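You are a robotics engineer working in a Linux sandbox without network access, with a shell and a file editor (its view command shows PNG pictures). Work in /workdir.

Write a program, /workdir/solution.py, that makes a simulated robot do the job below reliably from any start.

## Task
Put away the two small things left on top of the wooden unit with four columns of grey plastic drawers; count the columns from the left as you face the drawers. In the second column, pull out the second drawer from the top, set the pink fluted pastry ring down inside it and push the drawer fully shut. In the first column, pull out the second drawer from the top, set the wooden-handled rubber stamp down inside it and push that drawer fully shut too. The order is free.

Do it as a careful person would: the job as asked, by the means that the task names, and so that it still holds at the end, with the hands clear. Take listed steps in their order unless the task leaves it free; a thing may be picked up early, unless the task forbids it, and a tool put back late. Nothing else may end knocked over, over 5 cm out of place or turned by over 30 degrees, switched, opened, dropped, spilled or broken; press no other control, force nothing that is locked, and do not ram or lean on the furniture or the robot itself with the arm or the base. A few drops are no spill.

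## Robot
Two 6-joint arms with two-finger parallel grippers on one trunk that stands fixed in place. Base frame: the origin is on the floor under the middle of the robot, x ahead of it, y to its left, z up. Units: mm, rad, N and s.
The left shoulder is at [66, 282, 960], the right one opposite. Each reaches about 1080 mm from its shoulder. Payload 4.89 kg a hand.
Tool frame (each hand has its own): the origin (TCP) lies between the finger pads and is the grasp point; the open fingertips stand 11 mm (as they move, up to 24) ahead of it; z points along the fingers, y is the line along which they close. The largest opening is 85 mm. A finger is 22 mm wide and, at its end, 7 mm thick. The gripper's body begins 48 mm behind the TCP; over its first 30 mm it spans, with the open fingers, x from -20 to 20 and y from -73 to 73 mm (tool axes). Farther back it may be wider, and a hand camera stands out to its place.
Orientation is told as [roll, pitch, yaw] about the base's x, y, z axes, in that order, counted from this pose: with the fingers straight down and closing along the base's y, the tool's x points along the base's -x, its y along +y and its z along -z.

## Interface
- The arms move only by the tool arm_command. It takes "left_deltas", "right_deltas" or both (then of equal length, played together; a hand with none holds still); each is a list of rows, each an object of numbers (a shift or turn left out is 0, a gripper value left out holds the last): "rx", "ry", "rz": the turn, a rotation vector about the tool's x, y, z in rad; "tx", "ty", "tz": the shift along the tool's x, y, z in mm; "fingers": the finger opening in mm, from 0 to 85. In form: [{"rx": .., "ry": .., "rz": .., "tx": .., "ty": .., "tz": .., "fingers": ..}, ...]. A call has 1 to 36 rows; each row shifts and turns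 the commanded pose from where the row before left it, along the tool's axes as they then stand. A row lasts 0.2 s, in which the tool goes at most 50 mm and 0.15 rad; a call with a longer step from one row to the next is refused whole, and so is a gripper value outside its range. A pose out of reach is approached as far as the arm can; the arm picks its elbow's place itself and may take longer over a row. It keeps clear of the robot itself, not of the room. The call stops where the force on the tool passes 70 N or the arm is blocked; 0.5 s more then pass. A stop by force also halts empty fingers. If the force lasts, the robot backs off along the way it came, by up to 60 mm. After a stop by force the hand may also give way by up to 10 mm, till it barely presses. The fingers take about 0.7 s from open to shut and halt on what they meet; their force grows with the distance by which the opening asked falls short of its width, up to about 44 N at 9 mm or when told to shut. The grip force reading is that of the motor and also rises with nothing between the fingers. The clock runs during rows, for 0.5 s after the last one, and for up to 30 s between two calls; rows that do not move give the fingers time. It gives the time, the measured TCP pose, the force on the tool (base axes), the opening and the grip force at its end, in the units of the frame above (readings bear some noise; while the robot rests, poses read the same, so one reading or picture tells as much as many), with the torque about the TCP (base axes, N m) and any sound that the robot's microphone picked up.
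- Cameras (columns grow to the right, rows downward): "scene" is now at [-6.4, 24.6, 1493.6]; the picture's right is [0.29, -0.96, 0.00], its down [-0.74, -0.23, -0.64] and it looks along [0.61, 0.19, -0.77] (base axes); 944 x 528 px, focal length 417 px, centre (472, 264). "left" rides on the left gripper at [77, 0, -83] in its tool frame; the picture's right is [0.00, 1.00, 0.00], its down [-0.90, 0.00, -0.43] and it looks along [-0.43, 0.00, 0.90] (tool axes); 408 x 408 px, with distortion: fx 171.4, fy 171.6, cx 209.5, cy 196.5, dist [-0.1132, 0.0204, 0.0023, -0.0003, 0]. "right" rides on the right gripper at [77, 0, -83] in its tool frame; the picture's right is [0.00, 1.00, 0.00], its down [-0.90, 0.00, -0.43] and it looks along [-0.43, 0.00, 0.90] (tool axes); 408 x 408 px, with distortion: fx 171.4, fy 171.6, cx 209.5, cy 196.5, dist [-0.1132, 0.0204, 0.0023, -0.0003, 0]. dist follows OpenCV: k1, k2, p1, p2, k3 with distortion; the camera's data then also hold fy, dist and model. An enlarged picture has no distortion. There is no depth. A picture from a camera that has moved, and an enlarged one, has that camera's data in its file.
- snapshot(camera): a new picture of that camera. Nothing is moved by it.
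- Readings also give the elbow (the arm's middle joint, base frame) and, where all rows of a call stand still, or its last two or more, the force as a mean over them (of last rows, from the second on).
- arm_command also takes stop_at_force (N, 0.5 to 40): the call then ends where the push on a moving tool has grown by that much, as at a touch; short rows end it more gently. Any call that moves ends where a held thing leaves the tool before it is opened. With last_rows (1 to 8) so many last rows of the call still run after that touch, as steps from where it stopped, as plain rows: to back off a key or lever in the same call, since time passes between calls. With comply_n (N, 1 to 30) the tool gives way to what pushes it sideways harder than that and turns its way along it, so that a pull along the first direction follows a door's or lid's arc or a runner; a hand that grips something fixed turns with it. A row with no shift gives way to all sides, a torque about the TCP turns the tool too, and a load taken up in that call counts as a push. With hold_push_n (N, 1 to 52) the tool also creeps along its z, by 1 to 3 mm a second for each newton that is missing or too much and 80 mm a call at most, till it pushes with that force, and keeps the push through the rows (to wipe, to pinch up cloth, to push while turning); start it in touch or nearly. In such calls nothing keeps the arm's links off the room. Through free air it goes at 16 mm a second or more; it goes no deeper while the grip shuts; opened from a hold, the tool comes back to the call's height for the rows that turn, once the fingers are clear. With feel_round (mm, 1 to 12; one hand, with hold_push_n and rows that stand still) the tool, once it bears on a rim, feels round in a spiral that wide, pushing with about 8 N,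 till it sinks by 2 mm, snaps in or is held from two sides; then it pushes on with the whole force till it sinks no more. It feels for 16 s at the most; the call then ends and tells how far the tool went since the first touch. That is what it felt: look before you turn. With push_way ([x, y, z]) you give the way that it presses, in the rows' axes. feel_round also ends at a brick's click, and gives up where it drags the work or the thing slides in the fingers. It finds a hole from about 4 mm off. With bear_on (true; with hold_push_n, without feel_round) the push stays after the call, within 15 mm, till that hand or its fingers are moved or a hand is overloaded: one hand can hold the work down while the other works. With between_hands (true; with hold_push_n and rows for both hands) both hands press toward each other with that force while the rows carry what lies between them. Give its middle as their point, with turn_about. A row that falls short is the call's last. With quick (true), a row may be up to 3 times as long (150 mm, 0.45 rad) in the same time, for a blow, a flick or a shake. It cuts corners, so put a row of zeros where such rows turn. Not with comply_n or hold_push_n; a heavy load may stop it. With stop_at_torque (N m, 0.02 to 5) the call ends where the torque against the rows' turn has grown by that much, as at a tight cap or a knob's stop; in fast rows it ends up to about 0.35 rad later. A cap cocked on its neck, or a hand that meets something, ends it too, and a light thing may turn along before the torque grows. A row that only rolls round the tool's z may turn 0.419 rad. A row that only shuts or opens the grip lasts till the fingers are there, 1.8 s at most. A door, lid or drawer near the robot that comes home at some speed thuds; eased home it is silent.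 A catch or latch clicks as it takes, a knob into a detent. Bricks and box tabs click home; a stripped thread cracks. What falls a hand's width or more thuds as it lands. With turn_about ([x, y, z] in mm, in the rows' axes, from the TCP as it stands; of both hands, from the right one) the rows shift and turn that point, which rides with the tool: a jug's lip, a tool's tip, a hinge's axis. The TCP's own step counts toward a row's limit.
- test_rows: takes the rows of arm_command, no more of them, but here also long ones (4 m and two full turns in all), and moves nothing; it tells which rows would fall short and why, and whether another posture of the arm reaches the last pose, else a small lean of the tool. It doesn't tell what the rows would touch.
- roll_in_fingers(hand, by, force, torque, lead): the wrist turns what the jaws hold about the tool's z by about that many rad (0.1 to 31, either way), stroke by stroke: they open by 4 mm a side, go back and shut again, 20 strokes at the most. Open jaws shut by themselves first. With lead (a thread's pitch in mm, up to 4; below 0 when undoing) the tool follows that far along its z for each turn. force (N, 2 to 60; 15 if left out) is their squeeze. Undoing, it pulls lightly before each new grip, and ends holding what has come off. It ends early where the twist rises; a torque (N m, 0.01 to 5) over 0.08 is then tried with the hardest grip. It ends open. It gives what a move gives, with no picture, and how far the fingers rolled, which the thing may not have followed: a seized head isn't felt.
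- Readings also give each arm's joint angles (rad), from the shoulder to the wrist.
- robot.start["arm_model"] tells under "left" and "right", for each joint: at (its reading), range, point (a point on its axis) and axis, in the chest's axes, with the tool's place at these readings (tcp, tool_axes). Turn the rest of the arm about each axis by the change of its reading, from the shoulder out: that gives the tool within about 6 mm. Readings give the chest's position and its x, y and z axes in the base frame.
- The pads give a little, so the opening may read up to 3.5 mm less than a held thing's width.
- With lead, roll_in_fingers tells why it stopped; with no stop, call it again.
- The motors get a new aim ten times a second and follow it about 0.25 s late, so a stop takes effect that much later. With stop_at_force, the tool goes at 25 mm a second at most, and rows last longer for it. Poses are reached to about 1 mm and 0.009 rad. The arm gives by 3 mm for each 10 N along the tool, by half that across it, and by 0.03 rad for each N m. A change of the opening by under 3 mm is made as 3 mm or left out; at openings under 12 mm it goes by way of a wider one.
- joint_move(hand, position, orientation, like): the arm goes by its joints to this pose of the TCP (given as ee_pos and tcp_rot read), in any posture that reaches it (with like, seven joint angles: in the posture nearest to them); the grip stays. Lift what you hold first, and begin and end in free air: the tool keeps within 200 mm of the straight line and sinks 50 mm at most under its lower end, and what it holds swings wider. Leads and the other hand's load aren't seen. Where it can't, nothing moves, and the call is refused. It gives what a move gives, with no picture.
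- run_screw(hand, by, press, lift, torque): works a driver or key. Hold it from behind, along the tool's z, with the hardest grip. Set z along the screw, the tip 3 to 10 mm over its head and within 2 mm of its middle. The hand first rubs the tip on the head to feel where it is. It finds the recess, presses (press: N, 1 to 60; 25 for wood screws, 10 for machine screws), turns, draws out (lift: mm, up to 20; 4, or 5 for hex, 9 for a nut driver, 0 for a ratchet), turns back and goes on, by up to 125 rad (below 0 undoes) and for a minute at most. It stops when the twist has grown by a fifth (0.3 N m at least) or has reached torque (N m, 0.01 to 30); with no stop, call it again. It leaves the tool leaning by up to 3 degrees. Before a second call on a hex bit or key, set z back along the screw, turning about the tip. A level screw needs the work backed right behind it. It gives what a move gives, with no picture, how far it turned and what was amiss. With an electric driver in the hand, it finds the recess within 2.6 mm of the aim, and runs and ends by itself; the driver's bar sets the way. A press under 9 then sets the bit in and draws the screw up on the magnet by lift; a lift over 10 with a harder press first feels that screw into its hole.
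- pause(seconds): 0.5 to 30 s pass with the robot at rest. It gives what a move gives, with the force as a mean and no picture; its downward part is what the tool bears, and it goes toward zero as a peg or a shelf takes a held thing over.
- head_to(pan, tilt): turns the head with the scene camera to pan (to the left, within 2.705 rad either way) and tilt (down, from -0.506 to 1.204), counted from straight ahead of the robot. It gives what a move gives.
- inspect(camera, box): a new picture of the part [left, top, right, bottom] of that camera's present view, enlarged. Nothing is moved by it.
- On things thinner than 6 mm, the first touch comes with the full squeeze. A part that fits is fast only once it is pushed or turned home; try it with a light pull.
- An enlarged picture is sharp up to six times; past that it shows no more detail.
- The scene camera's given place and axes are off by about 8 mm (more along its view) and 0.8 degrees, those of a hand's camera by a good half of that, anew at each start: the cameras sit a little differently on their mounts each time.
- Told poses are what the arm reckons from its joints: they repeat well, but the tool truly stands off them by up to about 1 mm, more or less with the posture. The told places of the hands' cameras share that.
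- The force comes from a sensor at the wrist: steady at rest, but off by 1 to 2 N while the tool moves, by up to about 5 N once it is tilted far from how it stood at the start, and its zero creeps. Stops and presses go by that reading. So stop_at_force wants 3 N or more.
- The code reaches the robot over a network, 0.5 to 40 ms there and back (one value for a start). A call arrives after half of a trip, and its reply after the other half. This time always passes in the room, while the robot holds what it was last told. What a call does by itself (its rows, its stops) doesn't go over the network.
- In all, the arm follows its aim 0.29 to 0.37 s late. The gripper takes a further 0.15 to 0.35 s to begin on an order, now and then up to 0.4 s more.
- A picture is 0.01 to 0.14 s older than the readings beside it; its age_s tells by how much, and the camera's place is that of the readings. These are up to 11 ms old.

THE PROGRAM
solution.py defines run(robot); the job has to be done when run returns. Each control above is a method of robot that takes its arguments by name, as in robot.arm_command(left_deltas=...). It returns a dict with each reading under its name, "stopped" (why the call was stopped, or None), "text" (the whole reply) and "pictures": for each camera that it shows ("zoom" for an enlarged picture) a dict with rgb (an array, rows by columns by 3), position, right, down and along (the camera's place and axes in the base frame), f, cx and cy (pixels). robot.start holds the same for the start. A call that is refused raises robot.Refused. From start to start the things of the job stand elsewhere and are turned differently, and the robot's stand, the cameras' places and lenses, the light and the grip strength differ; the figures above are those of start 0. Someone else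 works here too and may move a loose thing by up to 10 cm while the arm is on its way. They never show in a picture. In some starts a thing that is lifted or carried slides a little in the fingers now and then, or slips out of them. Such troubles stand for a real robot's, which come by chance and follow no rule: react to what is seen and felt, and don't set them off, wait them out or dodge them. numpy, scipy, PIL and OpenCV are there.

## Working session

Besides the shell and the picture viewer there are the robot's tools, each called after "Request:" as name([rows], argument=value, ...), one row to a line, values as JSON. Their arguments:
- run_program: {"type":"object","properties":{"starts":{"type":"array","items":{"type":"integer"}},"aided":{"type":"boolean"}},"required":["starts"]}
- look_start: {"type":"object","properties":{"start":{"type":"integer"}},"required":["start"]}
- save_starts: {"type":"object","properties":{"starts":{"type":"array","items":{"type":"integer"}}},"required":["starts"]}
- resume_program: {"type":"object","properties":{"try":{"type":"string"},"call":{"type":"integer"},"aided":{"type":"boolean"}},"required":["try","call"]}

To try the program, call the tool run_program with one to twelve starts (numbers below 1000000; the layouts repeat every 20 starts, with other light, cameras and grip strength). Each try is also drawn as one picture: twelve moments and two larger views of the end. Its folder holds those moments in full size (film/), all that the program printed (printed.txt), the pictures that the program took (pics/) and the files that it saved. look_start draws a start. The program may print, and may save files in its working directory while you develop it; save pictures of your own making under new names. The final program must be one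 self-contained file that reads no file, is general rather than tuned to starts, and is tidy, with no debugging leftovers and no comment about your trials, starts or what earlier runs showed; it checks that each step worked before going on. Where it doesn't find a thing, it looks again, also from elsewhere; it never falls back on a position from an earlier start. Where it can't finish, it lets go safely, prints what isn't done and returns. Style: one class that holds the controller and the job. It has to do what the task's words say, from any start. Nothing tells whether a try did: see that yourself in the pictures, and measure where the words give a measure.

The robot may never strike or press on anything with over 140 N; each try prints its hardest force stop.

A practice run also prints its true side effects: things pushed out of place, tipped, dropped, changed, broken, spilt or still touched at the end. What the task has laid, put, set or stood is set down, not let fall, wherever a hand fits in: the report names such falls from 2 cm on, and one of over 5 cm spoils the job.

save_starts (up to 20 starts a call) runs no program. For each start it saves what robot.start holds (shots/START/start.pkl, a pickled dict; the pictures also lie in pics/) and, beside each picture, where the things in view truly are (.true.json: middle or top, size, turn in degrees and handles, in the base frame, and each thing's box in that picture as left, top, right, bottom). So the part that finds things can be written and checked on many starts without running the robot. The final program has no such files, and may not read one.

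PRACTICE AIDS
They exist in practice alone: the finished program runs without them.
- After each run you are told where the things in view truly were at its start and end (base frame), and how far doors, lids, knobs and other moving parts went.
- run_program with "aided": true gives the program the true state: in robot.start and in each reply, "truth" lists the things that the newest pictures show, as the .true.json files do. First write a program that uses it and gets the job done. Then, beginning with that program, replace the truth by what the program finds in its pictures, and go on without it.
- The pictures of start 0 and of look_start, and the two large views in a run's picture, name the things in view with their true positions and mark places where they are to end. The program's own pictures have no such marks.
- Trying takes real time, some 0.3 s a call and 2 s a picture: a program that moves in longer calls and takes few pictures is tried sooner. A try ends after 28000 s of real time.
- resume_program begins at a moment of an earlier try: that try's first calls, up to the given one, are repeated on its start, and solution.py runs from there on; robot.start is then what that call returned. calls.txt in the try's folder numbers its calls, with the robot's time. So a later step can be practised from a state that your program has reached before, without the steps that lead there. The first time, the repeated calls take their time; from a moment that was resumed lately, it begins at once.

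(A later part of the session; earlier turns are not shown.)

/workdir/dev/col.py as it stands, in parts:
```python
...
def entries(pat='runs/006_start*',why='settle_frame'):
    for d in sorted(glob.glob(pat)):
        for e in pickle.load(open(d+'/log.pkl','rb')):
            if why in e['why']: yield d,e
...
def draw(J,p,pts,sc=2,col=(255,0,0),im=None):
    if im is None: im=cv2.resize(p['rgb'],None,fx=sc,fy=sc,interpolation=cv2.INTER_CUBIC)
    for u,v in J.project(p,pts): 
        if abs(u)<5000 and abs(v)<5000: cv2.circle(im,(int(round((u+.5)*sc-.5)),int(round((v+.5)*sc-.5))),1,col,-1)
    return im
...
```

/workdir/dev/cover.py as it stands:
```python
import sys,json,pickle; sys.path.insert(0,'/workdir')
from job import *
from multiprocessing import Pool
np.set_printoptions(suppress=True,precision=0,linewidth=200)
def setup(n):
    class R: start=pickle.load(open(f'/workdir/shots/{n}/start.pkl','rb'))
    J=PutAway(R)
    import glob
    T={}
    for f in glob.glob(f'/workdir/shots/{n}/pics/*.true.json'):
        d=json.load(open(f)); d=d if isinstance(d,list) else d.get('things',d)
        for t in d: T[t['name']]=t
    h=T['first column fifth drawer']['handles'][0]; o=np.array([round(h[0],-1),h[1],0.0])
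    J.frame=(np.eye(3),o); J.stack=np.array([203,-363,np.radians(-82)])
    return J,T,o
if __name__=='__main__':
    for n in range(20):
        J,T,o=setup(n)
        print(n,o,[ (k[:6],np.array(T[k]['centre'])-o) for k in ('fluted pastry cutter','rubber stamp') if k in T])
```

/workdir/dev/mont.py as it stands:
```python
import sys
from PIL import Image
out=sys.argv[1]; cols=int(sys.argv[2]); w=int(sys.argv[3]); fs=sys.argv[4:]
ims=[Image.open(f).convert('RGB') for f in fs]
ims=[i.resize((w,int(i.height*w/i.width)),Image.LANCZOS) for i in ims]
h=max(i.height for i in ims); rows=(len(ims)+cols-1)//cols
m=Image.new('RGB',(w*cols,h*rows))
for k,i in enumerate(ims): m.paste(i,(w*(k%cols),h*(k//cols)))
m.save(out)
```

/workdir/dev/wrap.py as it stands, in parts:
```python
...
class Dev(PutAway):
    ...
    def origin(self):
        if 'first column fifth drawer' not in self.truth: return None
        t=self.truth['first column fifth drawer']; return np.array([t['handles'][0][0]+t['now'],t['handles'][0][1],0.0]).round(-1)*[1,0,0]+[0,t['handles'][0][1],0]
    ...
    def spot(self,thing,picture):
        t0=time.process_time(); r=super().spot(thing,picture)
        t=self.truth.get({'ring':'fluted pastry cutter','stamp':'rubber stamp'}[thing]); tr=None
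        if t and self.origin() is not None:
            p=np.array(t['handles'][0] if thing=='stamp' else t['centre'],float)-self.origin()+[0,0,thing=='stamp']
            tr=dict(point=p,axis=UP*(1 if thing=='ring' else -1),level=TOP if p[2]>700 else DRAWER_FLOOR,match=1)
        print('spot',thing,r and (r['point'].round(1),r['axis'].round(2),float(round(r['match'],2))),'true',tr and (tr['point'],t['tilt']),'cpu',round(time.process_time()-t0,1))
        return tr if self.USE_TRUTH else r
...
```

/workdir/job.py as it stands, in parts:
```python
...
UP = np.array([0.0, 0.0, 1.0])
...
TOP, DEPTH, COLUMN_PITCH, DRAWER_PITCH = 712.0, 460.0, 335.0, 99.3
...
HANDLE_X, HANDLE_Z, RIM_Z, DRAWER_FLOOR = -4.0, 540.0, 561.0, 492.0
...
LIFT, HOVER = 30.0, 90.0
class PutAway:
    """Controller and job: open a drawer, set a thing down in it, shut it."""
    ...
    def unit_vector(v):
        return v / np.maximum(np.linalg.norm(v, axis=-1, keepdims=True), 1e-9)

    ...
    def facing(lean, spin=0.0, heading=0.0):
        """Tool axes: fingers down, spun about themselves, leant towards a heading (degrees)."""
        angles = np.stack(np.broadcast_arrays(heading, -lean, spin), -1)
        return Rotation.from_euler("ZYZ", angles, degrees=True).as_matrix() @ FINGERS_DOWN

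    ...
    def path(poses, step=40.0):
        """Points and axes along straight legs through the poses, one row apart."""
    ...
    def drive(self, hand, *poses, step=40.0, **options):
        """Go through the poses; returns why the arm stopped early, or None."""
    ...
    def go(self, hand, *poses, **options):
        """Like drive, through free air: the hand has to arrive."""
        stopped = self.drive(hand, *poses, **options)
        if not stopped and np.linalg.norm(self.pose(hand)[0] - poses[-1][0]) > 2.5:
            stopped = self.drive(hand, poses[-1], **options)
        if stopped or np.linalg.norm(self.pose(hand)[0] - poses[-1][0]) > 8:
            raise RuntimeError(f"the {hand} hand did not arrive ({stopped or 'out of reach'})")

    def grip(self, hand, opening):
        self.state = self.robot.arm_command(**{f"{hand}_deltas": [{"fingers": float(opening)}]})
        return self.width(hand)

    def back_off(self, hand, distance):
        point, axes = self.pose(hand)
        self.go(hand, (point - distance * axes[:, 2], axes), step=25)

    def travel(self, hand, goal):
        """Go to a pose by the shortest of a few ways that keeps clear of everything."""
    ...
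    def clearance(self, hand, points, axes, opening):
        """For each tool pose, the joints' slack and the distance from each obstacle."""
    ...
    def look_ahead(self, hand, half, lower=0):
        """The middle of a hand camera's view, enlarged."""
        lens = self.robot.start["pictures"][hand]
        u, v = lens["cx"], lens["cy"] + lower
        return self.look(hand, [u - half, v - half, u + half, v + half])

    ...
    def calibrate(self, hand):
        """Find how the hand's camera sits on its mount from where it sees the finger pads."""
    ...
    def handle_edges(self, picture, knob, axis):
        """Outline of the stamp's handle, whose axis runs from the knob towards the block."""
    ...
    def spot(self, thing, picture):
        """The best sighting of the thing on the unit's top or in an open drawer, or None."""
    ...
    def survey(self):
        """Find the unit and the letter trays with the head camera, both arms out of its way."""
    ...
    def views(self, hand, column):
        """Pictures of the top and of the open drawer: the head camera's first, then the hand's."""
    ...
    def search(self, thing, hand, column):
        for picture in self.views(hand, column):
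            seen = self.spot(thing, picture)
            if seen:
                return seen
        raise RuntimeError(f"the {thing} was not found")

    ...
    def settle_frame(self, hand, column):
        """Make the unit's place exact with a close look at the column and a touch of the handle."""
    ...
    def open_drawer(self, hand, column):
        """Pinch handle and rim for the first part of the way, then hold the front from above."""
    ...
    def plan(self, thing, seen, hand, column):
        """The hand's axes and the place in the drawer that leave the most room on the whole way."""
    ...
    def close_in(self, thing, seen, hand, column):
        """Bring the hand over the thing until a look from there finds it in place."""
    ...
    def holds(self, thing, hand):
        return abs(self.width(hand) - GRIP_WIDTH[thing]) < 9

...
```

Request:
run_program(starts=[3,4,6,7,8,10], aided=true)

```text
start 3: the program ran to its end; ended at 175 s after 87 calls; force stops 0; side effects: none; picture: runs/007_start3/film.png
truly, at the start (base frame, mm): second column fifth drawer middle [930.0, -57.0, 508.0], slid to 0.0 (shut 0.0, open 320.0); fluted pastry cutter middle [770.0, -290.0, 727.0], turned 0.0 degrees; first column fifth drawer middle [930.0, 278.0, 508.0], slid to 0.0 (shut 0.0, open 320.0); rubber stamp middle [862.0, 169.0, 751.0], turned 165.0 degrees; letter tray middle [923.0, -85.0, 919.0], turned -82.0 degrees; letter tray middle [923.0, -86.0, 873.0], turned -82.0 degrees; letter tray middle [923.0, -85.0, 827.0], turned -82.0 degrees; letter tray middle [923.0, -86.0, 781.0], turned -82.0 degrees; letter tray middle [923.0, -85.0, 735.0], turned -82.0 degrees; drawing paper sheet middle [923.0, -479.0, 712.0], its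 own corners [[791.0, -322.0, 712.0], [775.0, -622.0, 712.0], [1055.0, -636.0, 712.0], [1071.0, -337.0, 713.0]], 100% lying open
truly, at the end (base frame, mm): second column fifth drawer middle [930.0, -57.0, 508.0], slid to -0.0 (shut 0.0, open 320.0); fluted pastry cutter middle [886.0, -55.0, 507.0], turned 1.0 degrees; first column fifth drawer middle [930.0, 278.0, 508.0], slid to -0.0 (shut 0.0, open 320.0); rubber stamp middle [870.0, 274.0, 531.0], turned 167.0 degrees
truly, parts that move: second column fifth drawer slides from 0 (shut) to 320 (open) mm: 0 at the start, 0 to 237 on the way, -0 at the end; first column fifth drawer slides from 0 (shut) to 320 (open) mm: 0 at the start, 0 to 238.6 on the way, -0 at the end; second column top drawer slides from 0 (shut) to 320 (open) mm: 0 at the start, 0 to 0 on the way, 0 at the end; second column fourth drawer slides from 0 (shut) to 320 (open) mm: 0 at the start, 0 to 0 on the way, 0 at the end; second column third drawer slides from 0 (shut) to 320 (open) mm: 0 at the start, 0 to 0 on the way, 0 at the end; first column top drawer slides from 0 (shut) to 320 (open) mm: 0 at the start, 0 to 0 on the way, 0 at the end; third column fifth drawer slides from 0 (shut) to 320 (open) mm: 0 at the start, 0 to 0 on the way, 0 at the end; third column top drawer slides from 0 (shut) to 320 (open) mm: 0 at the start, 0 to 0 on the way, 0 at the end

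start 4: the program ran to its end; ended at 174 s after 89 calls; force stops 0; side effects: none; picture: runs/007_start4/film.png
truly, at the start (base frame, mm): second column fifth drawer middle [930.0, -7.0, 508.0], slid to 0.0 (shut 0.0, open 320.0); fluted pastry cutter middle [770.0, -240.0, 727.0], turned 0.0 degrees; first column fifth drawer middle [930.0, 328.0, 508.0], slid to 0.0 (shut 0.0, open 320.0); rubber stamp middle [784.0, 272.0, 751.0], turned 127.0 degrees; letter tray middle [923.0, -35.0, 919.0], turned -82.0 degrees; letter tray middle [923.0, -36.0, 873.0], turned -82.0 degrees; letter tray middle [923.0, -35.0, 827.0], turned -82.0 degrees; drawing paper sheet middle [923.0, 331.0, 712.0], its own corners [[773.0, 416.0, 712.0], [794.0, 217.0, 712.0], [1073.0, 246.0, 712.0], [1052.0, 445.0, 712.0]], 100% lying open
truly, at the end (base frame, mm): second column fifth drawer middle [930.0, -7.0, 508.0], slid to -0.0 (shut 0.0, open 320.0); first column fifth drawer middle [930.0, 328.0, 508.0], slid to -0.0 (shut 0.0, open 320.0); rubber stamp middle [887.0, 331.0, 531.0], turned 127.0 degrees
truly, parts that move: second column fifth drawer slides from 0 (shut) to 320 (open) mm: 0 at the start, 0 to 237.2 on the way, -0 at the end; first column fifth drawer slides from 0 (shut) to 320 (open) mm: 0 at the start, 0 to 237.6 on the way, -0 at the end; second column top drawer slides from 0 (shut) to 320 (open) mm: 0 at the start, 0 to 0 on the way, 0 at the end; second column fourth drawer slides from 0 (shut) to 320 (open) mm: 0 at the start, 0 to 0 on the way, 0 at the end; second column third drawer slides from 0 (shut) to 320 (open) mm: 0 at the start, 0 to 0 on the way, 0 at the end; first column top drawer slides from 0 (shut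) to 320 (open) mm: 0 at the start, 0 to 0 on the way, 0 at the end; third column fifth drawer slides from 0 (shut) to 320 (open) mm: 0 at the start, 0 to 0 on the way, 0 at the end; third column top drawer slides from 0 (shut) to 320 (open) mm: 0 at the start, 0 to 0 on the way, 0 at the end

start 6: the program ran to its end; ended at 176 s after 89 calls; force stops 0; side effects: none; picture: runs/007_start6/film.png
truly, at the start (base frame, mm): second column fifth drawer middle [930.0, -107.0, 508.0], slid to 0.0 (shut 0.0, open 320.0); fluted pastry cutter middle [770.0, -340.0, 727.0], turned 0.0 degrees; first column fifth drawer middle [930.0, 228.0, 508.0], slid to 0.0 (shut 0.0, open 320.0); rubber stamp middle [780.0, 99.0, 751.0], turned -148.0 degrees; letter tray middle [923.0, -135.0, 919.0], turned -82.0 degrees; letter tray middle [923.0, -136.0, 873.0], turned -82.0 degrees; letter tray middle [923.0, -135.0, 827.0], turned -82.0 degrees; letter tray middle [923.0, -136.0, 781.0], turned -82.0 degrees; letter tray middle [923.0, -135.0, 735.0], turned -82.0 degrees; drawing paper sheet middle [923.0, 231.0, 712.0], its own corners [[773.0, 316.0, 712.0], [794.0, 117.0, 712.0], [1073.0, 146.0, 712.0], [1052.0, 345.0, 712.0]], 100% lying open; drawing paper sheet middle [923.0, -529.0, 712.0], its own corners [[791.0, -372.0, 712.0], [775.0, -672.0, 712.0], [1055.0, -686.0, 712.0], [1071.0, -387.0, 713.0]], 100% lying open
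truly, at the end (base frame, mm): second column fifth drawer middle [930.0, -107.0, 508.0], slid to -0.0 (shut 0.0, open 320.0); fluted pastry cutter middle [887.0, -108.0, 507.0], turned 4.0 degrees; first column fifth drawer middle [930.0, 228.0, 508.0], slid to -0.0 (shut 0.0, open 320.0); rubber stamp middle [868.0, 228.0, 531.0], turned -147.0 degrees
truly, parts that move: second column fifth drawer slides from 0 (shut) to 320 (open) mm: 0 at the start, 0 to 237.7 on the way, -0 at the end; first column fifth drawer slides from 0 (shut) to 320 (open) mm: 0 at the start, 0 to 236.9 on the way, -0 at the end; second column top drawer slides from 0 (shut) to 320 (open) mm: 0 at the start, 0 to 0 on the way, 0 at the end; second column fourth drawer slides from 0 (shut) to 320 (open) mm: 0 at the start, 0 to 0 on the way, 0 at the end; second column third drawer slides from 0 (shut) to 320 (open) mm: 0 at the start, 0 to 0 on the way, 0 at the end; third column fifth drawer slides from 0 (shut) to 320 (open) mm: 0 at the start, 0 to 0 on the way, 0 at the end; first column top drawer slides from 0 (shut) to 320 (open) mm: 0 at the start, 0 to 0 on the way, 0 at the end; third column top drawer slides from 0 (shut) to 320 (open) mm: 0 at the start, 0 to 0 on the way, 0 at the end

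start 7: the program ran to its end; ended at 178 s after 88 calls; force stops 0; side effects: none; picture: runs/007_start7/film.png
truly, at the start (base frame, mm): second column fifth drawer middle [1030.0, -57.0, 508.0], slid to 0.0 (shut 0.0, open 320.0); fluted pastry cutter middle [870.0, -290.0, 727.0], turned 0.0 degrees; first column fifth drawer middle [1030.0, 278.0, 508.0], slid to 0.0 (shut 0.0, open 320.0); rubber stamp middle [895.0, 160.0, 751.0], turned 149.0 degrees; drawing paper sheet middle [1023.0, 281.0, 712.0], its own corners [[873.0, 366.0, 712.0], [894.0, 167.0, 712.0], [1173.0, 196.0, 712.0], [1152.0, 395.0, 712.0]], 100% lying open
truly, at the end (base frame, mm): second column fifth drawer middle [1030.0, -57.0, 508.0], slid to -0.0 (shut 0.0, open 320.0); first column fifth drawer middle [1030.0, 278.0, 508.0], slid to -0.0 (shut 0.0, open 320.0); rubber stamp middle [969.0, 281.0, 531.0], turned 149.0 degrees
truly, parts that move: second column fifth drawer slides from 0 (shut) to 320 (open) mm: 0 at the start, 0 to 237.6 on the way, -0 at the end; first column fifth drawer slides from 0 (shut) to 320 (open) mm: 0 at the start, 0 to 237.7 on the way, -0 at the end; second column top drawer slides from 0 (shut) to 320 (open) mm: 0 at the start, 0 to 0 on the way, 0 at the end; second column fourth drawer slides from 0 (shut) to 320 (open) mm: 0 at the start, 0 to 0 on the way, 0 at the end; second column third drawer slides from 0 (shut) to 320 (open) mm: 0 at the start, 0 to 0 on the way, 0 at the end; first column top drawer slides from 0 (shut) to 320 (open) mm: 0 at the start, 0 to 0 on the way, 0 at the end; third column fifth drawer slides from 0 (shut) to 320 (open) mm: 0 at the start, 0 to 0 on the way, 0 at the end; third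 column top drawer slides from 0 (shut) to 320 (open) mm: 0 at the start, 0 to 0 on the way, 0 at the end

start 8: the program ran to its end; ended at 171 s after 88 calls; force stops 0; side effects: none; picture: runs/007_start8/film.png
truly, at the start (base frame, mm): second column fifth drawer middle [980.0, -107.0, 508.0], slid to 0.0 (shut 0.0, open 320.0); fluted pastry cutter middle [820.0, -340.0, 727.0], turned 0.0 degrees; first column fifth drawer middle [980.0, 228.0, 508.0], slid to 0.0 (shut 0.0, open 320.0); rubber stamp middle [797.0, 79.0, 751.0], turned -7.0 degrees; drawing paper sheet middle [973.0, 231.0, 712.0], its own corners [[823.0, 316.0, 712.0], [844.0, 117.0, 712.0], [1123.0, 146.0, 712.0], [1102.0, 345.0, 712.0]], 100% lying open; letter tray middle [973.0, -135.0, 919.0], turned -82.0 degrees; letter tray middle [973.0, -136.0, 873.0], turned -82.0 degrees
truly, at the end (base frame, mm): second column fifth drawer middle [980.0, -107.0, 508.0], slid to -0.0 (shut 0.0, open 320.0); fluted pastry cutter middle [935.0, -107.0, 507.0], turned 1.0 degrees; first column fifth drawer middle [980.0, 228.0, 508.0], slid to -0.0 (shut 0.0, open 320.0); rubber stamp middle [939.0, 229.0, 531.0], turned -6.0 degrees
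truly, parts that move: second column fifth drawer slides from 0 (shut) to 320 (open) mm: 0 at the start, 0 to 237.1 on the way, -0 at the end; first column fifth drawer slides from 0 (shut) to 320 (open) mm: 0 at the start, 0 to 237.8 on the way, -0 at the end; second column top drawer slides from 0 (shut) to 320 (open) mm: 0 at the start, 0 to 0 on the way, 0 at the end; second column fourth drawer slides from 0 (shut) to 320 (open) mm: 0 at the start, 0 to 0 on the way, 0 at the end; second column third drawer slides from 0 (shut) to 320 (open) mm: 0 at the start, 0 to 0 on the way, 0 at the end; third column fifth drawer slides from 0 (shut) to 320 (open) mm: 0 at the start, 0 to 0 on the way, 0 at the end; first column top drawer slides from 0 (shut) to 320 (open) mm: 0 at the start, 0 to 0 on the way, 0 at the end; third column top drawer slides from 0 (shut) to 320 (open) mm: 0 at the start, 0 to 0 on the way, 0 at the end

start 10: the program ran to its end; ended at 167 s after 84 calls; force stops 0; side effects: none; picture: runs/007_start10/film.png
truly, at the start (base frame, mm): second column fifth drawer middle [1030.0, -57.0, 508.0], slid to 0.0 (shut 0.0, open 320.0); fluted pastry cutter middle [870.0, -290.0, 727.0], turned 0.0 degrees; first column fifth drawer middle [1030.0, 278.0, 508.0], slid to 0.0 (shut 0.0, open 320.0); rubber stamp middle [857.0, 174.0, 751.0], turned -102.0 degrees
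truly, at the end (base frame, mm): second column fifth drawer middle [1030.0, -57.0, 508.0], slid to -0.0 (shut 0.0, open 320.0); fluted pastry cutter middle [985.0, -59.0, 507.0], turned 0.0 degrees; first column fifth drawer middle [1030.0, 278.0, 508.0], slid to -0.0 (shut 0.0, open 320.0); rubber stamp middle [857.0, 174.0, 751.0], turned -102.0 degrees
truly, parts that move: second column fifth drawer slides from 0 (shut) to 320 (open) mm: 0 at the start, 0 to 237.6 on the way, -0 at the end; first column fifth drawer slides from 0 (shut) to 320 (open) mm: 0 at the start, 0 to 238.5 on the way, -0 at the end; second column top drawer slides from 0 (shut) to 320 (open) mm: 0 at the start, 0 to 0 on the way, 0 at the end; second column fourth drawer slides from 0 (shut) to 320 (open) mm: 0 at the start, 0 to 0 on the way, 0 at the end; second column third drawer slides from 0 (shut) to 320 (open) mm: 0 at the start, 0 to 0 on the way, 0 at the end; third column fifth drawer slides from 0 (shut) to 320 (open) mm: 0 at the start, 0 to 0 on the way, 0 at the end; third column top drawer slides from 0 (shut) to 320 (open) mm: 0 at the start, 0 to 0 on the way, 0 at the end; first column top drawer slides from 0 (shut) to 320 (open) mm: 0 at the start, 0 to 0 on the way, 0 at the end
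NOT DONE putting the stamp away
```

```bash
cd /workdir && sed -n '/calibrate left/,$p' runs/007_start10/trace.txt | cut -c1-220 | sed 's/array//g'; grep -hE "^(press_home|column)" runs/007_start*/trace.txt | cut -c1-60 | paste - - - 
```

```text
calibrate left [  5.5   0.1 -10.9] 0.7261218762090536
  92s l n1 [-491.2  281.6  980. ] F [-0.3, 0.5, 0.8] w 85.3  
spot stamp (([ 40., -97., 774.]), ([ 0.,  0., -1.]), 0.78) true (([  37., -104.,  774.]), 0) cpu 1.2
  95s l n1 [-491.2  281.5  980. ] F [-0.3, 0.3, 0.7] w 48.4  
  98s l n14 [-120.8    0.1  679.4] F [0.4, -1.6, -0.2] w 48.4  
column 0 [819.4 277.3   0. ] -0.85 0.64 true [820. 278.   0.]
  101s l n1 [-119.4   -1.1  679.2] F [0.4, -1.3, 0.1] w 0.0  
  102s l n4 [-46.7   0.  552.5] F [-0.2, -1.5, 0.4] w 0.0  
  105s l n12 [-26.8   0.4 552.3] F [-1.0, -1.3, 0.0] w 0.0 stopped in row 10 (left hand): the force on the tool changed by as much as was asked; the commanded pose now l 
  106s l n3 [-63.4  -0.1 598.8] F [1.0, -1.5, -0.3] w 0.0  
press_home -0.6175050325972116
  107s l n1 [-63.9   0.4 598.9] F [1.4, -1.4, -0.3] w 48.4  
  111s l n14 [-62.2   0.  581.6] F [1.2, -1.6, -0.5] w 48.4  
  112s l n1 [-31.3  -0.6 565.2] F [0.9, -1.7, -0.3] w 48.4  
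  114s l n6 [ -8.6   0.6 553.2] F [1.0, -2.0, -0.9] w 48.4  
  116s l n1 [ -9.3   0.5 551.6] F [-4.4, -1.7, -3.9] w 33.6  
  118s l n7 [-97.4  -0.6 551.6] F [2.6, -5.7, -4.8] w 33.6  
  120s l n1 [-97.7  -0.9 550.7] F [0.3, -1.6, -0.9] w 56.3  
  123s l n8 [-85.1   1.2 557.2] F [0.4, -0.6, -0.2] w 56.3  
  124s l n1 [-84.9   1.2 557.5] F [1.6, -0.7, 0.4] w 19.7  
  127s l n11 [-236.2   -1.   557.5] F [2.3, -12.9, 3.2] w 19.7  
  130s l n1 [-236.3   -1.1  557.7] F [0.5, -0.3, 0.4] w 56.3  
  131s l n3 [-248.5    3.2  623.8] F [0.1, -0.9, -0.7] w 56.8  
  132s l n1 [-246.2   -1.3  627.4] F [-0.4, -0.1, 0.1] w 56.3  
  133s l n1 [-246.    -1.3  627.5] F [0.0, -0.3, 0.2] w 56.3  
plan z [ 0.26 -0.02 -0.97] y [0.09 1.   0.  ] (-70,) cpu 1.5
  138s l n14 [ 17.2 -95.3 862.2] F [-0.2, -0.8, -0.3] w 56.8  
  138s l n1 [ 16.1 -94.5 865.2] F [0.3, -0.7, 0.1] w 56.8  
spot stamp (([235.1,   5.8, 727.3]), ([-0.88, -0.48,  0.  ]), 0.62) true (([  37., -104.,  774.]), 0) cpu 1.1
plan z [ 0.47  0.33 -0.82] y [-0.57  0.82  0.  ] (-70,) cpu 0.4
  142s l n7 [183.4 -30.  816.9] F [0.2, -1.1, -0.1] w 56.8  
spot stamp (([310. , 124.5, 727.3]), ([ 0.38, -0.92,  0.  ]), 0.56) true (([  37., -104.,  774.]), 0) cpu 0.6
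Not done: putting the stamp away: the left hand cannot get at the stamp
  144s l n1 [183.3 -30.6 816.4] F [-0.2, -0.8, 0.6] w 56.3  
  146s l n1 [183.3 -30.6 816.4] F [-0.2, -0.7, 0.6] w 0.0  
  150s l n18 [-283.7    2.2  630.5] F [0.4, -0.3, 0.3] w 0.0  
  151s l n1 [-284.9    0.3  630.5] F [0.4, -0.2, 0.3] w 0.0  
  154s l n7 [-284.9    0.4  561. ] F [0.2, -0.1, 0.9] w 0.0  
  159s l n21 [-53.    0.9 552.8] F [-0.7, -0.8, -0.2] w 0.0  
  162s l n14 [-27.4   0.  553. ] F [-0.7, -0.7, -1.1] w 0.0 stopped in row 12 (left hand): the force on the tool changed by as much as was asked; the commanded pose now l 
  163s l n3 [-64.6   0.4 599.4] F [0.5, -1.5, -0.4] w 0.0  
press_home -0.005905985927810775
  167s l n16 [-494.2  276.2  979.9] F [0.0, 0.9, 0.6] w 0.0  
column 1 [821.1 277.8   0. ] -0.04 0.57 true [820. 278.   0.	press_home 0.17824647455134368	press_home -0.29945484315726034
column 0 [819.4 277.3   0. ] -0.85 0.64 true [820. 278.   0.	press_home -0.6175050325972116	press_home -0.005905985927810775
column 1 [721.9 279.5   0. ] -0.18 0.63 true [720. 278.   0.	press_home 0.27604986241758667	press_home -0.20368572051646794
column 0 [719.9 279.6   0. ] 0.25 0.61 true [720. 278.   0.]	press_home -0.29717571047901714	press_home 0.09870637528146275
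column 1 [719.8 330.3   0. ] -0.39 0.55 true [720. 328.   0.	press_home -2.4990509100810847	press_home 0.002739317198791724
column 0 [719.9 331.3   0. ] -0.31 0.67 true [720. 328.   0.	press_home -0.20012990195092684	press_home 0.1989117742666977
column 1 [721.  228.7   0. ] -0.1 0.56 true [720. 228.   0.]	press_home -0.009141786619544234	press_home 0.1994721294402666
column 0 [717.1 229.2   0. ] -0.32 0.65 true [720. 228.   0.	press_home -2.495037392485134	press_home -0.10168752394679359
column 1 [822.1 278.9   0. ] -0.23 0.61 true [820. 278.   0.	press_home 1.122390754337939	press_home 0.0007907735367211899
column 0 [821.4 280.9   0. ] -0.5 0.64 true [820. 278.   0.]	press_home 1.5260249526425724	press_home -0.10607241662033928
column 1 [771.2 228.6   0. ] -0.08 0.54 true [770. 228.   0.	press_home 0.37340252215943437	press_home 0.0984794685926822
column 0 [769.6 230.5   0. ] 0.15 0.62 true [770. 228.   0.]	press_home -0.20228882730621223	press_home -0.09845637244638183
```

```bash
cd /workdir && cat > /tmp/a.py <<'EOF'
import sys; sys.path.insert(0,'/workdir/dev')
from col import *
J=PutAway(Fake); ims=[]
for d,e in entries('runs/007_start10','close_in'):
    if e['camera']=='left':
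        J.opened=e['opened']; r=J.spot('stamp',e['picture'])
        ims.append(draw(J,e['picture'],J.handle_edges(e['picture'],r['point'],r['axis'])[::2],1.5))
cv2.imwrite('/tmp/o.png',np.hstack(ims)[...,::-1])
EOF
python /tmp/a.py
```

```text
(no output)
```

View /tmp/o.png

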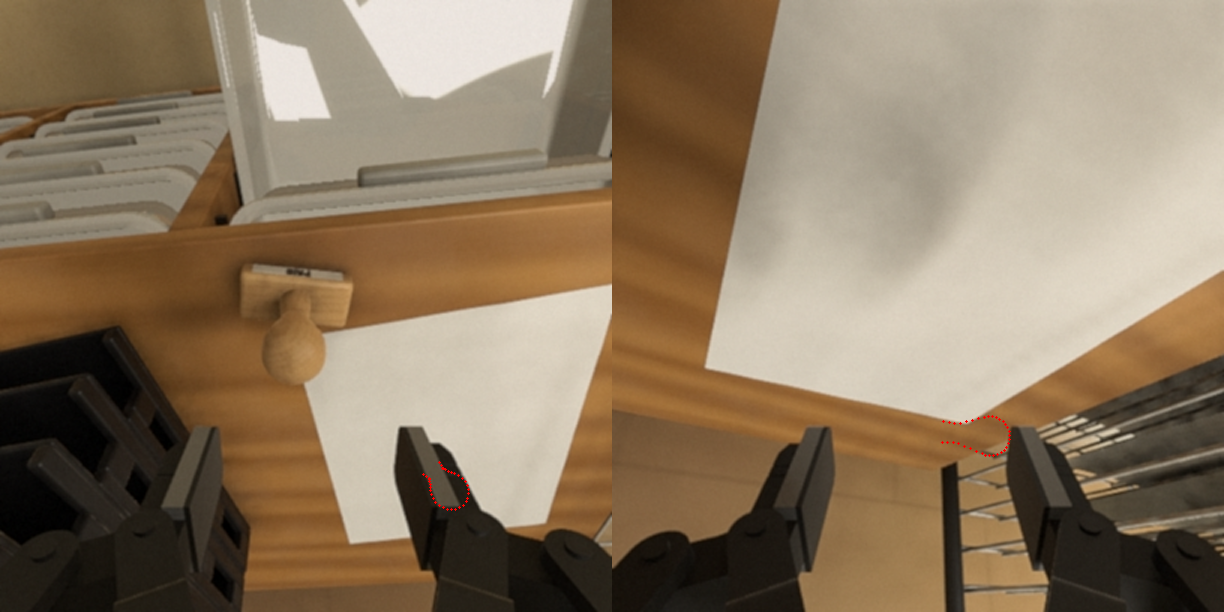

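```bash
cd /workdir && python - <<'EOF'
import sys; sys.path.insert(0,'dev')
from cover import *
for n in (0,1,10):
    J,T,o=setup(n); print(T['rubber stamp'])
print(T['fluted pastry cutter']); print(list(T))
EOF
sed -n '/calibrate left/,$p' runs/006_start5/trace.txt | sed -n '18,30p' | cut -c1-200; ls runs/004_start0/pics | head -40
```

```text
{'name': 'rubber stamp', 'centre': [823.0, 303.0, 751.0], 'size': [62.0, 32.0, 78.0], 'yaw': 11.0, 'tilt': 0, 'foot_top_z': [712.0, 790.0], 'handles': [[823.0, 303.0, 773.0]], 'box': [200, 264, 216, 299]}
{'name': 'rubber stamp', 'centre': [817.0, 272.0, 751.0], 'size': [62.0, 32.0, 78.0], 'yaw': -34.0, 'tilt': 0, 'foot_top_z': [712.0, 790.0], 'handles': [[817.0, 272.0, 773.0]], 'box': [140, 223, 161, 255]}
{'name': 'rubber stamp', 'centre': [857.0, 174.0, 751.0], 'size': [62.0, 32.0, 78.0], 'yaw': -102.0, 'tilt': 0, 'foot_top_z': [712.0, 790.0], 'handles': [[857.0, 174.0, 773.0]], 'box': [143, 266, 170, 301]}
{'name': 'fluted pastry cutter', 'centre': [870.0, -290.0, 727.0], 'size': [62.0, 62.0, 30.0], 'yaw': 0.0, 'tilt': 0, 'foot_top_z': [712.0, 742.0], 'box': [-3, 260, 16, 284]}
['second column fifth drawer', 'fluted pastry cutter', 'first column fifth drawer', 'rubber stamp']
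  119s l n1 [-246.1   -0.2  625.8] F [0.8, 0.2, 0.2] w 56.7  
  120s l n1 [-245.9   -0.2  625.9] F [1.0, 0.2, 0.3] w 56.7  
plan z [ 0.47 -0.33 -0.82] y [ 0.57  0.82 -0.  ] (-70,) cpu 1.3
  126s l n25 [ 199.7 -101.8  850.4] F [1.5, -0.6, 2.4] w 56.7  
spot stamp (array([ 242.8, -130.8,  774. ]), array([ 0.,  0., -1.]), 0.69) true (array([ 244., -132.,  774.]), 0) cpu 0.5
  128s l n2 [ 219.1 -114.1  818.6] F [1.3, -0.7, 3.0] w 56.7  
  131s l n11 [ 242.9 -131.   777.3] F [1.8, -0.7, 2.9] w 56.7  
  132s l n1 [ 242.9 -130.8  777.3] F [1.9, -0.3, 3.2] w 30.7  
  140s l n36 [-72.1   1.5 583.1] F [1.1, 0.1, 2.6] w 30.7  
  143s l n14 [-71.5   1.1 558.5] F [1.2, -1.2, 3.7] w 30.7 stopped in row 11 (left hand): the force on the tool changed by as much as was asked; the commanded pose now l 
  144s l n1 [-71.5   1.1 558.5] F [1.1, -1.0, 3.1] w 56.1  
  146s l n4 [-114.    31.3  632.2] F [1.6, -0.6, 2.9] w 56.4  
spot stamp (array([-69.9,   4. , 554. ]), array([ 0.,  0., -1.]), 0.73) true (array([-70.,   3., 554.]), 0) cpu 0.4
000_left.json
000_left.png
000_right.json
000_right.png
000_scene.json
000_scene.png
005_scene.json
005_scene.png
006_zoom.json
006_zoom.png
007_zoom.json
007_zoom.png
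008_zoom.json
008_zoom.png
010_left.json
010_left.png
011_zoom.json
011_zoom.png
013_left.json
013_left.png
014_zoom.json
014_zoom.png
017_left.json
017_left.png
018_zoom.json
018_zoom.png
020_right.json
020_right.png
021_zoom.json
021_zoom.png
023_right.json
023_right.png
024_zoom.json
024_zoom.png
027_right.json
027_right.png
028_zoom.json
028_zoom.png
034_zoom.json
034_zoom.png
```

```bash
cd /workdir && sed -n '/calibrate left/,$p' runs/006_start2/trace.txt | sed -n '19,31p' | cut -c1-200; python dev/mont.py /tmp/o.png 3 408 runs/004_start0/pics/0{11,14,18}_zoom.png
```

```text
  116s l n1 [-247.4    0.   628.3] F [-0.5, 0.1, -0.3] w 56.0  
plan z [ 0.55 -0.15 -0.82] y [0.57 0.79 0.24] (-70,) cpu 1.3
  123s l n25 [177.3 -93.8 851.1] F [-1.1, -1.0, -0.5] w 56.0  
spot stamp (array([ 229.3, -106.2,  774. ]), array([ 0.,  0., -1.]), 0.69) true (array([ 230., -107.,  774.]), 0) cpu 0.5
  124s l n3 [200.4 -98.4 818.2] F [-0.9, -1.0, -0.2] w 56.0  
  127s l n10 [ 227.8 -106.1  776.6] F [-0.4, -0.3, -0.7] w 56.0  
  129s l n1 [ 227.5 -106.4  777. ] F [-0.9, -1.0, -0.2] w 30.1  
  136s l n33 [-71.8   0.8 582.9] F [-0.2, -0.9, -0.7] w 30.1  
  139s l n14 [-71.6   0.7 551.4] F [-0.7, -1.0, -0.2] w 30.1 stopped in row 13 (left hand): the force on the tool changed by as much as was asked; the commanded pose now l 
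  140s l n1 [-71.6   0.6 551.4] F [-0.8, -1.0, -0.2] w 56.3  
  142s l n4 [-121.2   15.1  625.1] F [-0.7, -1.1, -0.7] w 56.3  
spot stamp (array([-71.4,  -0.5, 554. ]), array([ 0.,  0., -1.]), 0.7) true (array([-70.,  -1., 554.]), 0) cpu 0.4
  144s l n1 [-121.4   14.7  625.1] F [-1.0, -0.5, -0.4] w 0.0  
```

View /tmp/o.png

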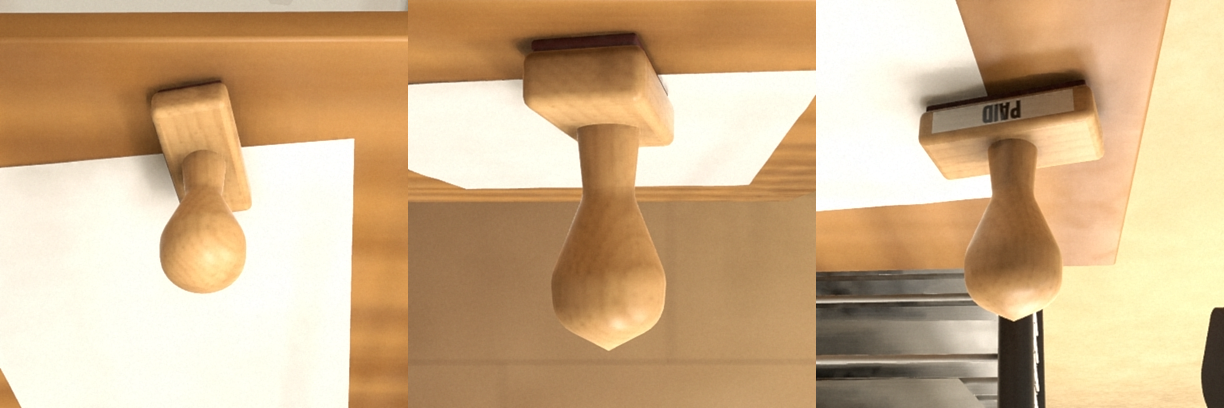

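```bash
cd /workdir && python - <<'EOF'
w=open('dev/wrap.py').read()
w=w.replace("""            p=np.array(t['handles'][0] if thing=='stamp' else t['centre'],float)-self.origin()+[0,0,thing=='stamp']
            tr=dict(point=p,axis=UP*(1 if thing=='ring' else -1),level=TOP if p[2]>700 else DRAWER_FLOOR,match=1)
""","""            p=np.array(t['centre'],float)-self.origin(); ax=UP
            if thing=='stamp':
                k=np.array(t['handles'][0],float)-self.origin(); ax=self.unit_vector(p-k); p=k-ax
            tr=dict(point=p,axis=ax,level=TOP if p[2]>700 else DRAWER_FLOOR,match=1)
""")
open('dev/wrap.py','w').write(w)
EOF
cat > dev/collect.py <<'EOF'

class Collect(Dev):
    USE_TRUTH=True
    def run(self):
        rng=np.random.default_rng(int(abs(self.robot.start['left_ee_pos'][0])*10))
        self.survey(); hand,column,thing='left',0,'stamp'
        self.calibrate(hand); seen=self.search(thing,hand,column); self.settle_frame(hand,column); self.open_drawer(hand,column)
        for k in range(9):
            try:
                self.grip(hand,56)
                axes,route=self.close_in(thing,seen,hand,column)
                self.go(hand,(route[0]-50*axes[:,2],axes),step=20)
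                if not self.drive(hand,(route[0],axes),step=5,stop_at_force=5):
                    self.grip(hand,0); print('HOLD',self.holds(thing,hand))
                    up=np.r_[min(route[0][0],-70) if route[0][2]<700 else route[0][0],route[0][1],810]
                    self.go(hand,(route[1]+[0,0,10],axes),(np.r_[up[:2],max(route[1][2],600)],axes),(up,axes))
                    top=k%3!=2
                    for _ in range(200):
                        a=self.facing(rng.uniform(-20,55),rng.uniform(-90,90),rng.uniform(-90,90))
                        tgt=np.array([rng.uniform(70,150),rng.uniform(-90,80),800]) if top else np.array([rng.uniform(-130,-70),rng.uniform(-60,60),rng.uniform(600,720)])
                        if self.clearance(hand,*self.path([(up,axes),(np.r_[tgt[:2],810],a),(tgt,a)]),56).min()>8 and abs((a@axes.T@seen['axis'])[2])<0.8: break
                    else: a=axes
                    self.go(hand,(np.r_[tgt[:2],810],a),(tgt,a))
                    self.grip(hand,56)
                self.back_off(hand,HOVER)
                seen=self.spot(thing,self.look_ahead(hand,110,lower=-20))
                seen=self.search(thing,hand,column)
                if seen['level']<700: 
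                    v=self.views(hand,column); next(v); seen=self.spot(thing,next(v))
                for j in range(3):
                    fake=dict(seen,point=seen['point']+np.r_[rng.uniform(-60,60,2),0],axis=-UP)
                    try:
                        axes,spot=self.plan(thing,fake,hand,column)
                    except RuntimeError: continue
                    self.travel(hand,(self.route(fake,column,axes,spot)[0]-HOVER*axes[:,2],axes))
                    self.spot(thing,self.look_ahead(hand,110,lower=-20))
            except RuntimeError as e:
                print('ERR',e); print('ERR',k,e,file=self.out); break
Dev0=Dev; Dev=Collect
EOF
cat job.py dev/wrap.py dev/collect.py > solution.py
```

```text
(no output)
```

Request:
run_program(starts=[24,31,37], aided=true)

```text
start 24: the program ran to its end; ended at 409 s after 209 calls; force stops 0; side effects: box stamp was dropped, not set down; rubber stamp was let fall 19 cm into its place; picture: runs/008_start24/film.png
truly, at the start (base frame, mm): second column fifth drawer middle [930.0, -7.0, 508.0], slid to 0.0 (shut 0.0, open 320.0); fluted pastry cutter middle [770.0, -240.0, 727.0], turned 0.0 degrees; first column fifth drawer middle [930.0, 328.0, 508.0], slid to 0.0 (shut 0.0, open 320.0); rubber stamp middle [784.0, 272.0, 751.0], turned 127.0 degrees; letter tray middle [923.0, -35.0, 919.0], turned -82.0 degrees; letter tray middle [923.0, -36.0, 873.0], turned -82.0 degrees; letter tray middle [923.0, -35.0, 827.0], turned -82.0 degrees
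truly, at the end (base frame, mm): second column fifth drawer middle [930.0, -7.0, 508.0], slid to 0.0 (shut 0.0, open 320.0); fluted pastry cutter middle [770.0, -240.0, 727.0], turned 0.0 degrees; first column fifth drawer middle [693.0, 328.0, 508.0], slid to 237.5 (shut 0.0, open 320.0); rubber stamp middle [724.0, 411.0, 507.0], turned 125.0 degrees; first column fifth drawer top [701.0, 328.0, 492.0], turned -90.0 degrees; first column top drawer middle [930.0, 328.0, 607.0], slid to 0.0 (shut 0.0, open 320.0); drawing paper sheet middle [925.0, 332.0, 712.0], its own corners [[773.0, 412.0, 712.0], [800.0, 214.0, 712.0], [1077.0, 251.0, 712.0], [1051.0, 449.0, 712.0]], 100% lying open; first column fourth drawer middle [930.0, 328.0, 408.0], slid to 0.0 (shut 0.0, open 320.0); first column third drawer middle [930.0, 328.0, 309.0], slid to 0.0 (shut 0.0, open 320.0)
truly, parts that move: second column fifth drawer slides from 0 (shut) to 320 (open) mm: 0 at the start, 0 to 0 on the way, 0 at the end; first column fifth drawer slides from 0 (shut) to 320 (open) mm: 0 at the start, 0 to 237.5 on the way, 237.5 at the end; first column top drawer slides from 0 (shut) to 320 (open) mm: 0 at the start, 0 to 0 on the way, 0 at the end; first column fourth drawer slides from 0 (shut) to 320 (open) mm: 0 at the start, 0 to 0 on the way, 0 at the end; first column third drawer slides from 0 (shut) to 320 (open) mm: 0 at the start, 0 to 0 on the way, 0 at the end; second column top drawer slides from 0 (shut) to 320 (open) mm: 0 at the start, 0 to 0 on the way, 0 at the end; first column second drawer slides from 0 (shut) to 320 (open) mm: 0 at the start, 0 to 0 on the way, 0 at the end; second column fourth drawer slides from 0 (shut) to 320 (open) mm: 0 at the start, 0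 to 0 on the way, 0 at the end

start 31: the program ran to its end; ended at 190 s after 95 calls; force stops 0; side effects: rubber stamp was let fall 3 cm into its place; picture: runs/008_start31/film.png
truly, at the start (base frame, mm): second column fifth drawer middle [930.0, -157.0, 508.0], slid to 0.0 (shut 0.0, open 320.0); fluted pastry cutter middle [770.0, -390.0, 727.0], turned 0.0 degrees; first column fifth drawer middle [930.0, 178.0, 508.0], slid to 0.0 (shut 0.0, open 320.0); rubber stamp middle [787.0, 52.0, 751.0], turned 103.0 degrees; letter tray middle [923.0, -185.0, 919.0], turned -82.0 degrees; letter tray middle [923.0, -186.0, 873.0], turned -82.0 degrees; letter tray middle [923.0, -185.0, 827.0], turned -82.0 degrees; letter tray middle [923.0, -186.0, 781.0], turned -82.0 degrees; letter tray middle [923.0, -185.0, 735.0], turned -82.0 degrees; drawing paper sheet middle [923.0, -579.0, 712.0], its own corners [[791.0, -422.0, 712.0], [775.0, -722.0, 712.0], [1055.0, -736.0, 712.0], [1071.0, -437.0, 713.0]], 100% lying open
truly, at the end (base frame, mm): second column fifth drawer middle [930.0, -157.0, 508.0], slid to 0.0 (shut 0.0, open 320.0); fluted pastry cutter middle [770.0, -390.0, 727.0], turned 0.0 degrees; first column fifth drawer middle [693.0, 178.0, 508.0], slid to 237.4 (shut 0.0, open 320.0); rubber stamp middle [534.0, 136.0, 531.0], turned 4.0 degrees; first column fifth drawer top [701.0, 178.0, 492.0], turned -90.0 degrees; drawing paper sheet middle [923.0, 180.0, 712.0], its own corners [[773.0, 264.0, 712.0], [795.0, 66.0, 712.0], [1073.0, 96.0, 712.0], [1051.0, 295.0, 712.0]], 100% lying open; first column top drawer middle [930.0, 178.0, 607.0], slid to 0.0 (shut 0.0, open 320.0)
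truly, parts that move: second column fifth drawer slides from 0 (shut) to 320 (open) mm: 0 at the start, 0 to 0 on the way, 0 at the end; first column fifth drawer slides from 0 (shut) to 320 (open) mm: 0 at the start, 0 to 237.4 on the way, 237.4 at the end; first column top drawer slides from 0 (shut) to 320 (open) mm: 0 at the start, 0 to 0 on the way, 0 at the end; first column fourth drawer slides from 0 (shut) to 320 (open) mm: 0 at the start, 0 to 0 on the way, 0 at the end; first column third drawer slides from 0 (shut) to 320 (open) mm: 0 at the start, 0 to 0 on the way, 0 at the end; second column top drawer slides from 0 (shut) to 320 (open) mm: 0 at the start, 0 to 0 on the way, 0 at the end; first column second drawer slides from 0 (shut) to 320 (open) mm: 0 at the start, 0 to 0 on the way, 0 at the end; second column fourth drawer slides from 0 (shut) to 320 (open) mm: 0 at the start, 0 to 0 on the way, 0 at the end
ERR 3 the left hand did not arrive (stopped in row 7 (left hand): the held thing left the tool; the commanded pose is now the measured one)

start 37: the program ran to its end; ended at 163 s after 88 calls; force stops 0; side effects: box stamp was dropped, not set down; rubber stamp was let fall 9 cm into its place; picture: runs/008_start37/film.png
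truly, at the start (base frame, mm): second column fifth drawer middle [930.0, -57.0, 508.0], slid to 0.0 (shut 0.0, open 320.0); fluted pastry cutter middle [770.0, -290.0, 727.0], turned 0.0 degrees; first column fifth drawer middle [930.0, 278.0, 508.0], slid to 0.0 (shut 0.0, open 320.0); rubber stamp middle [750.0, 221.0, 751.0], turned -106.0 degrees; letter tray middle [923.0, -85.0, 919.0], turned -82.0 degrees; letter tray middle [923.0, -86.0, 873.0], turned -82.0 degrees; letter tray middle [923.0, -85.0, 827.0], turned -82.0 degrees; drawing paper sheet middle [923.0, 281.0, 712.0], its own corners [[773.0, 366.0, 712.0], [794.0, 167.0, 712.0], [1073.0, 196.0, 712.0], [1052.0, 395.0, 712.0]], 100% lying open; letter tray middle [923.0, -86.0, 781.0], turned -82.0 degrees; letter tray middle [923.0, -85.0, 735.0], turned -82.0 degrees
truly, at the end (base frame, mm): second column fifth drawer middle [930.0, -57.0, 508.0], slid to 0.0 (shut 0.0, open 320.0); fluted pastry cutter middle [770.0, -290.0, 727.0], turned 0.0 degrees; first column fifth drawer middle [693.0, 278.0, 508.0], slid to 237.4 (shut 0.0, open 320.0); rubber stamp middle [726.0, 294.0, 507.0], turned -164.0 degrees; first column fifth drawer top [701.0, 278.0, 492.0], turned -90.0 degrees; first column top drawer middle [930.0, 278.0, 607.0], slid to 0.0 (shut 0.0, open 320.0); drawing paper sheet middle [923.0, 283.0, 712.0], its own corners [[774.0, 367.0, 712.0], [795.0, 168.0, 712.0], [1073.0, 198.0, 712.0], [1052.0, 397.0, 712.0]], 100% lying open; first column fourth drawer middle [930.0, 278.0, 408.0], slid to 0.0 (shut 0.0, open 320.0); first column third drawer middle [930.0, 278.0, 309.0], slid to 0.0 (shut 0.0, open 320.0); second column top drawer middle [930.0, -57.0, 607.0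], slid to 0.0 (shut 0.0, open 320.0)
truly, parts that move: second column fifth drawer slides from 0 (shut) to 320 (open) mm: 0 at the start, 0 to 0 on the way, 0 at the end; first column fifth drawer slides from 0 (shut) to 320 (open) mm: 0 at the start, 0 to 237.4 on the way, 237.4 at the end; first column top drawer slides from 0 (shut) to 320 (open) mm: 0 at the start, 0 to 0 on the way, 0 at the end; first column fourth drawer slides from 0 (shut) to 320 (open) mm: 0 at the start, 0 to 0 on the way, 0 at the end; first column third drawer slides from 0 (shut) to 320 (open) mm: 0 at the start, 0 to 0 on the way, 0 at the end; second column top drawer slides from 0 (shut) to 320 (open) mm: 0 at the start, 0 to 0 on the way, 0 at the end; first column second drawer slides from 0 (shut) to 320 (open) mm: 0 at the start, 0 to 0 on the way, 0 at the end; second column fourth drawer slides from 0 (shut) to 320 (open) mm: 0 at the start, 0 to 0 on the way, 0 at the end
ERR 3 the left hand cannot get at the stamp
```

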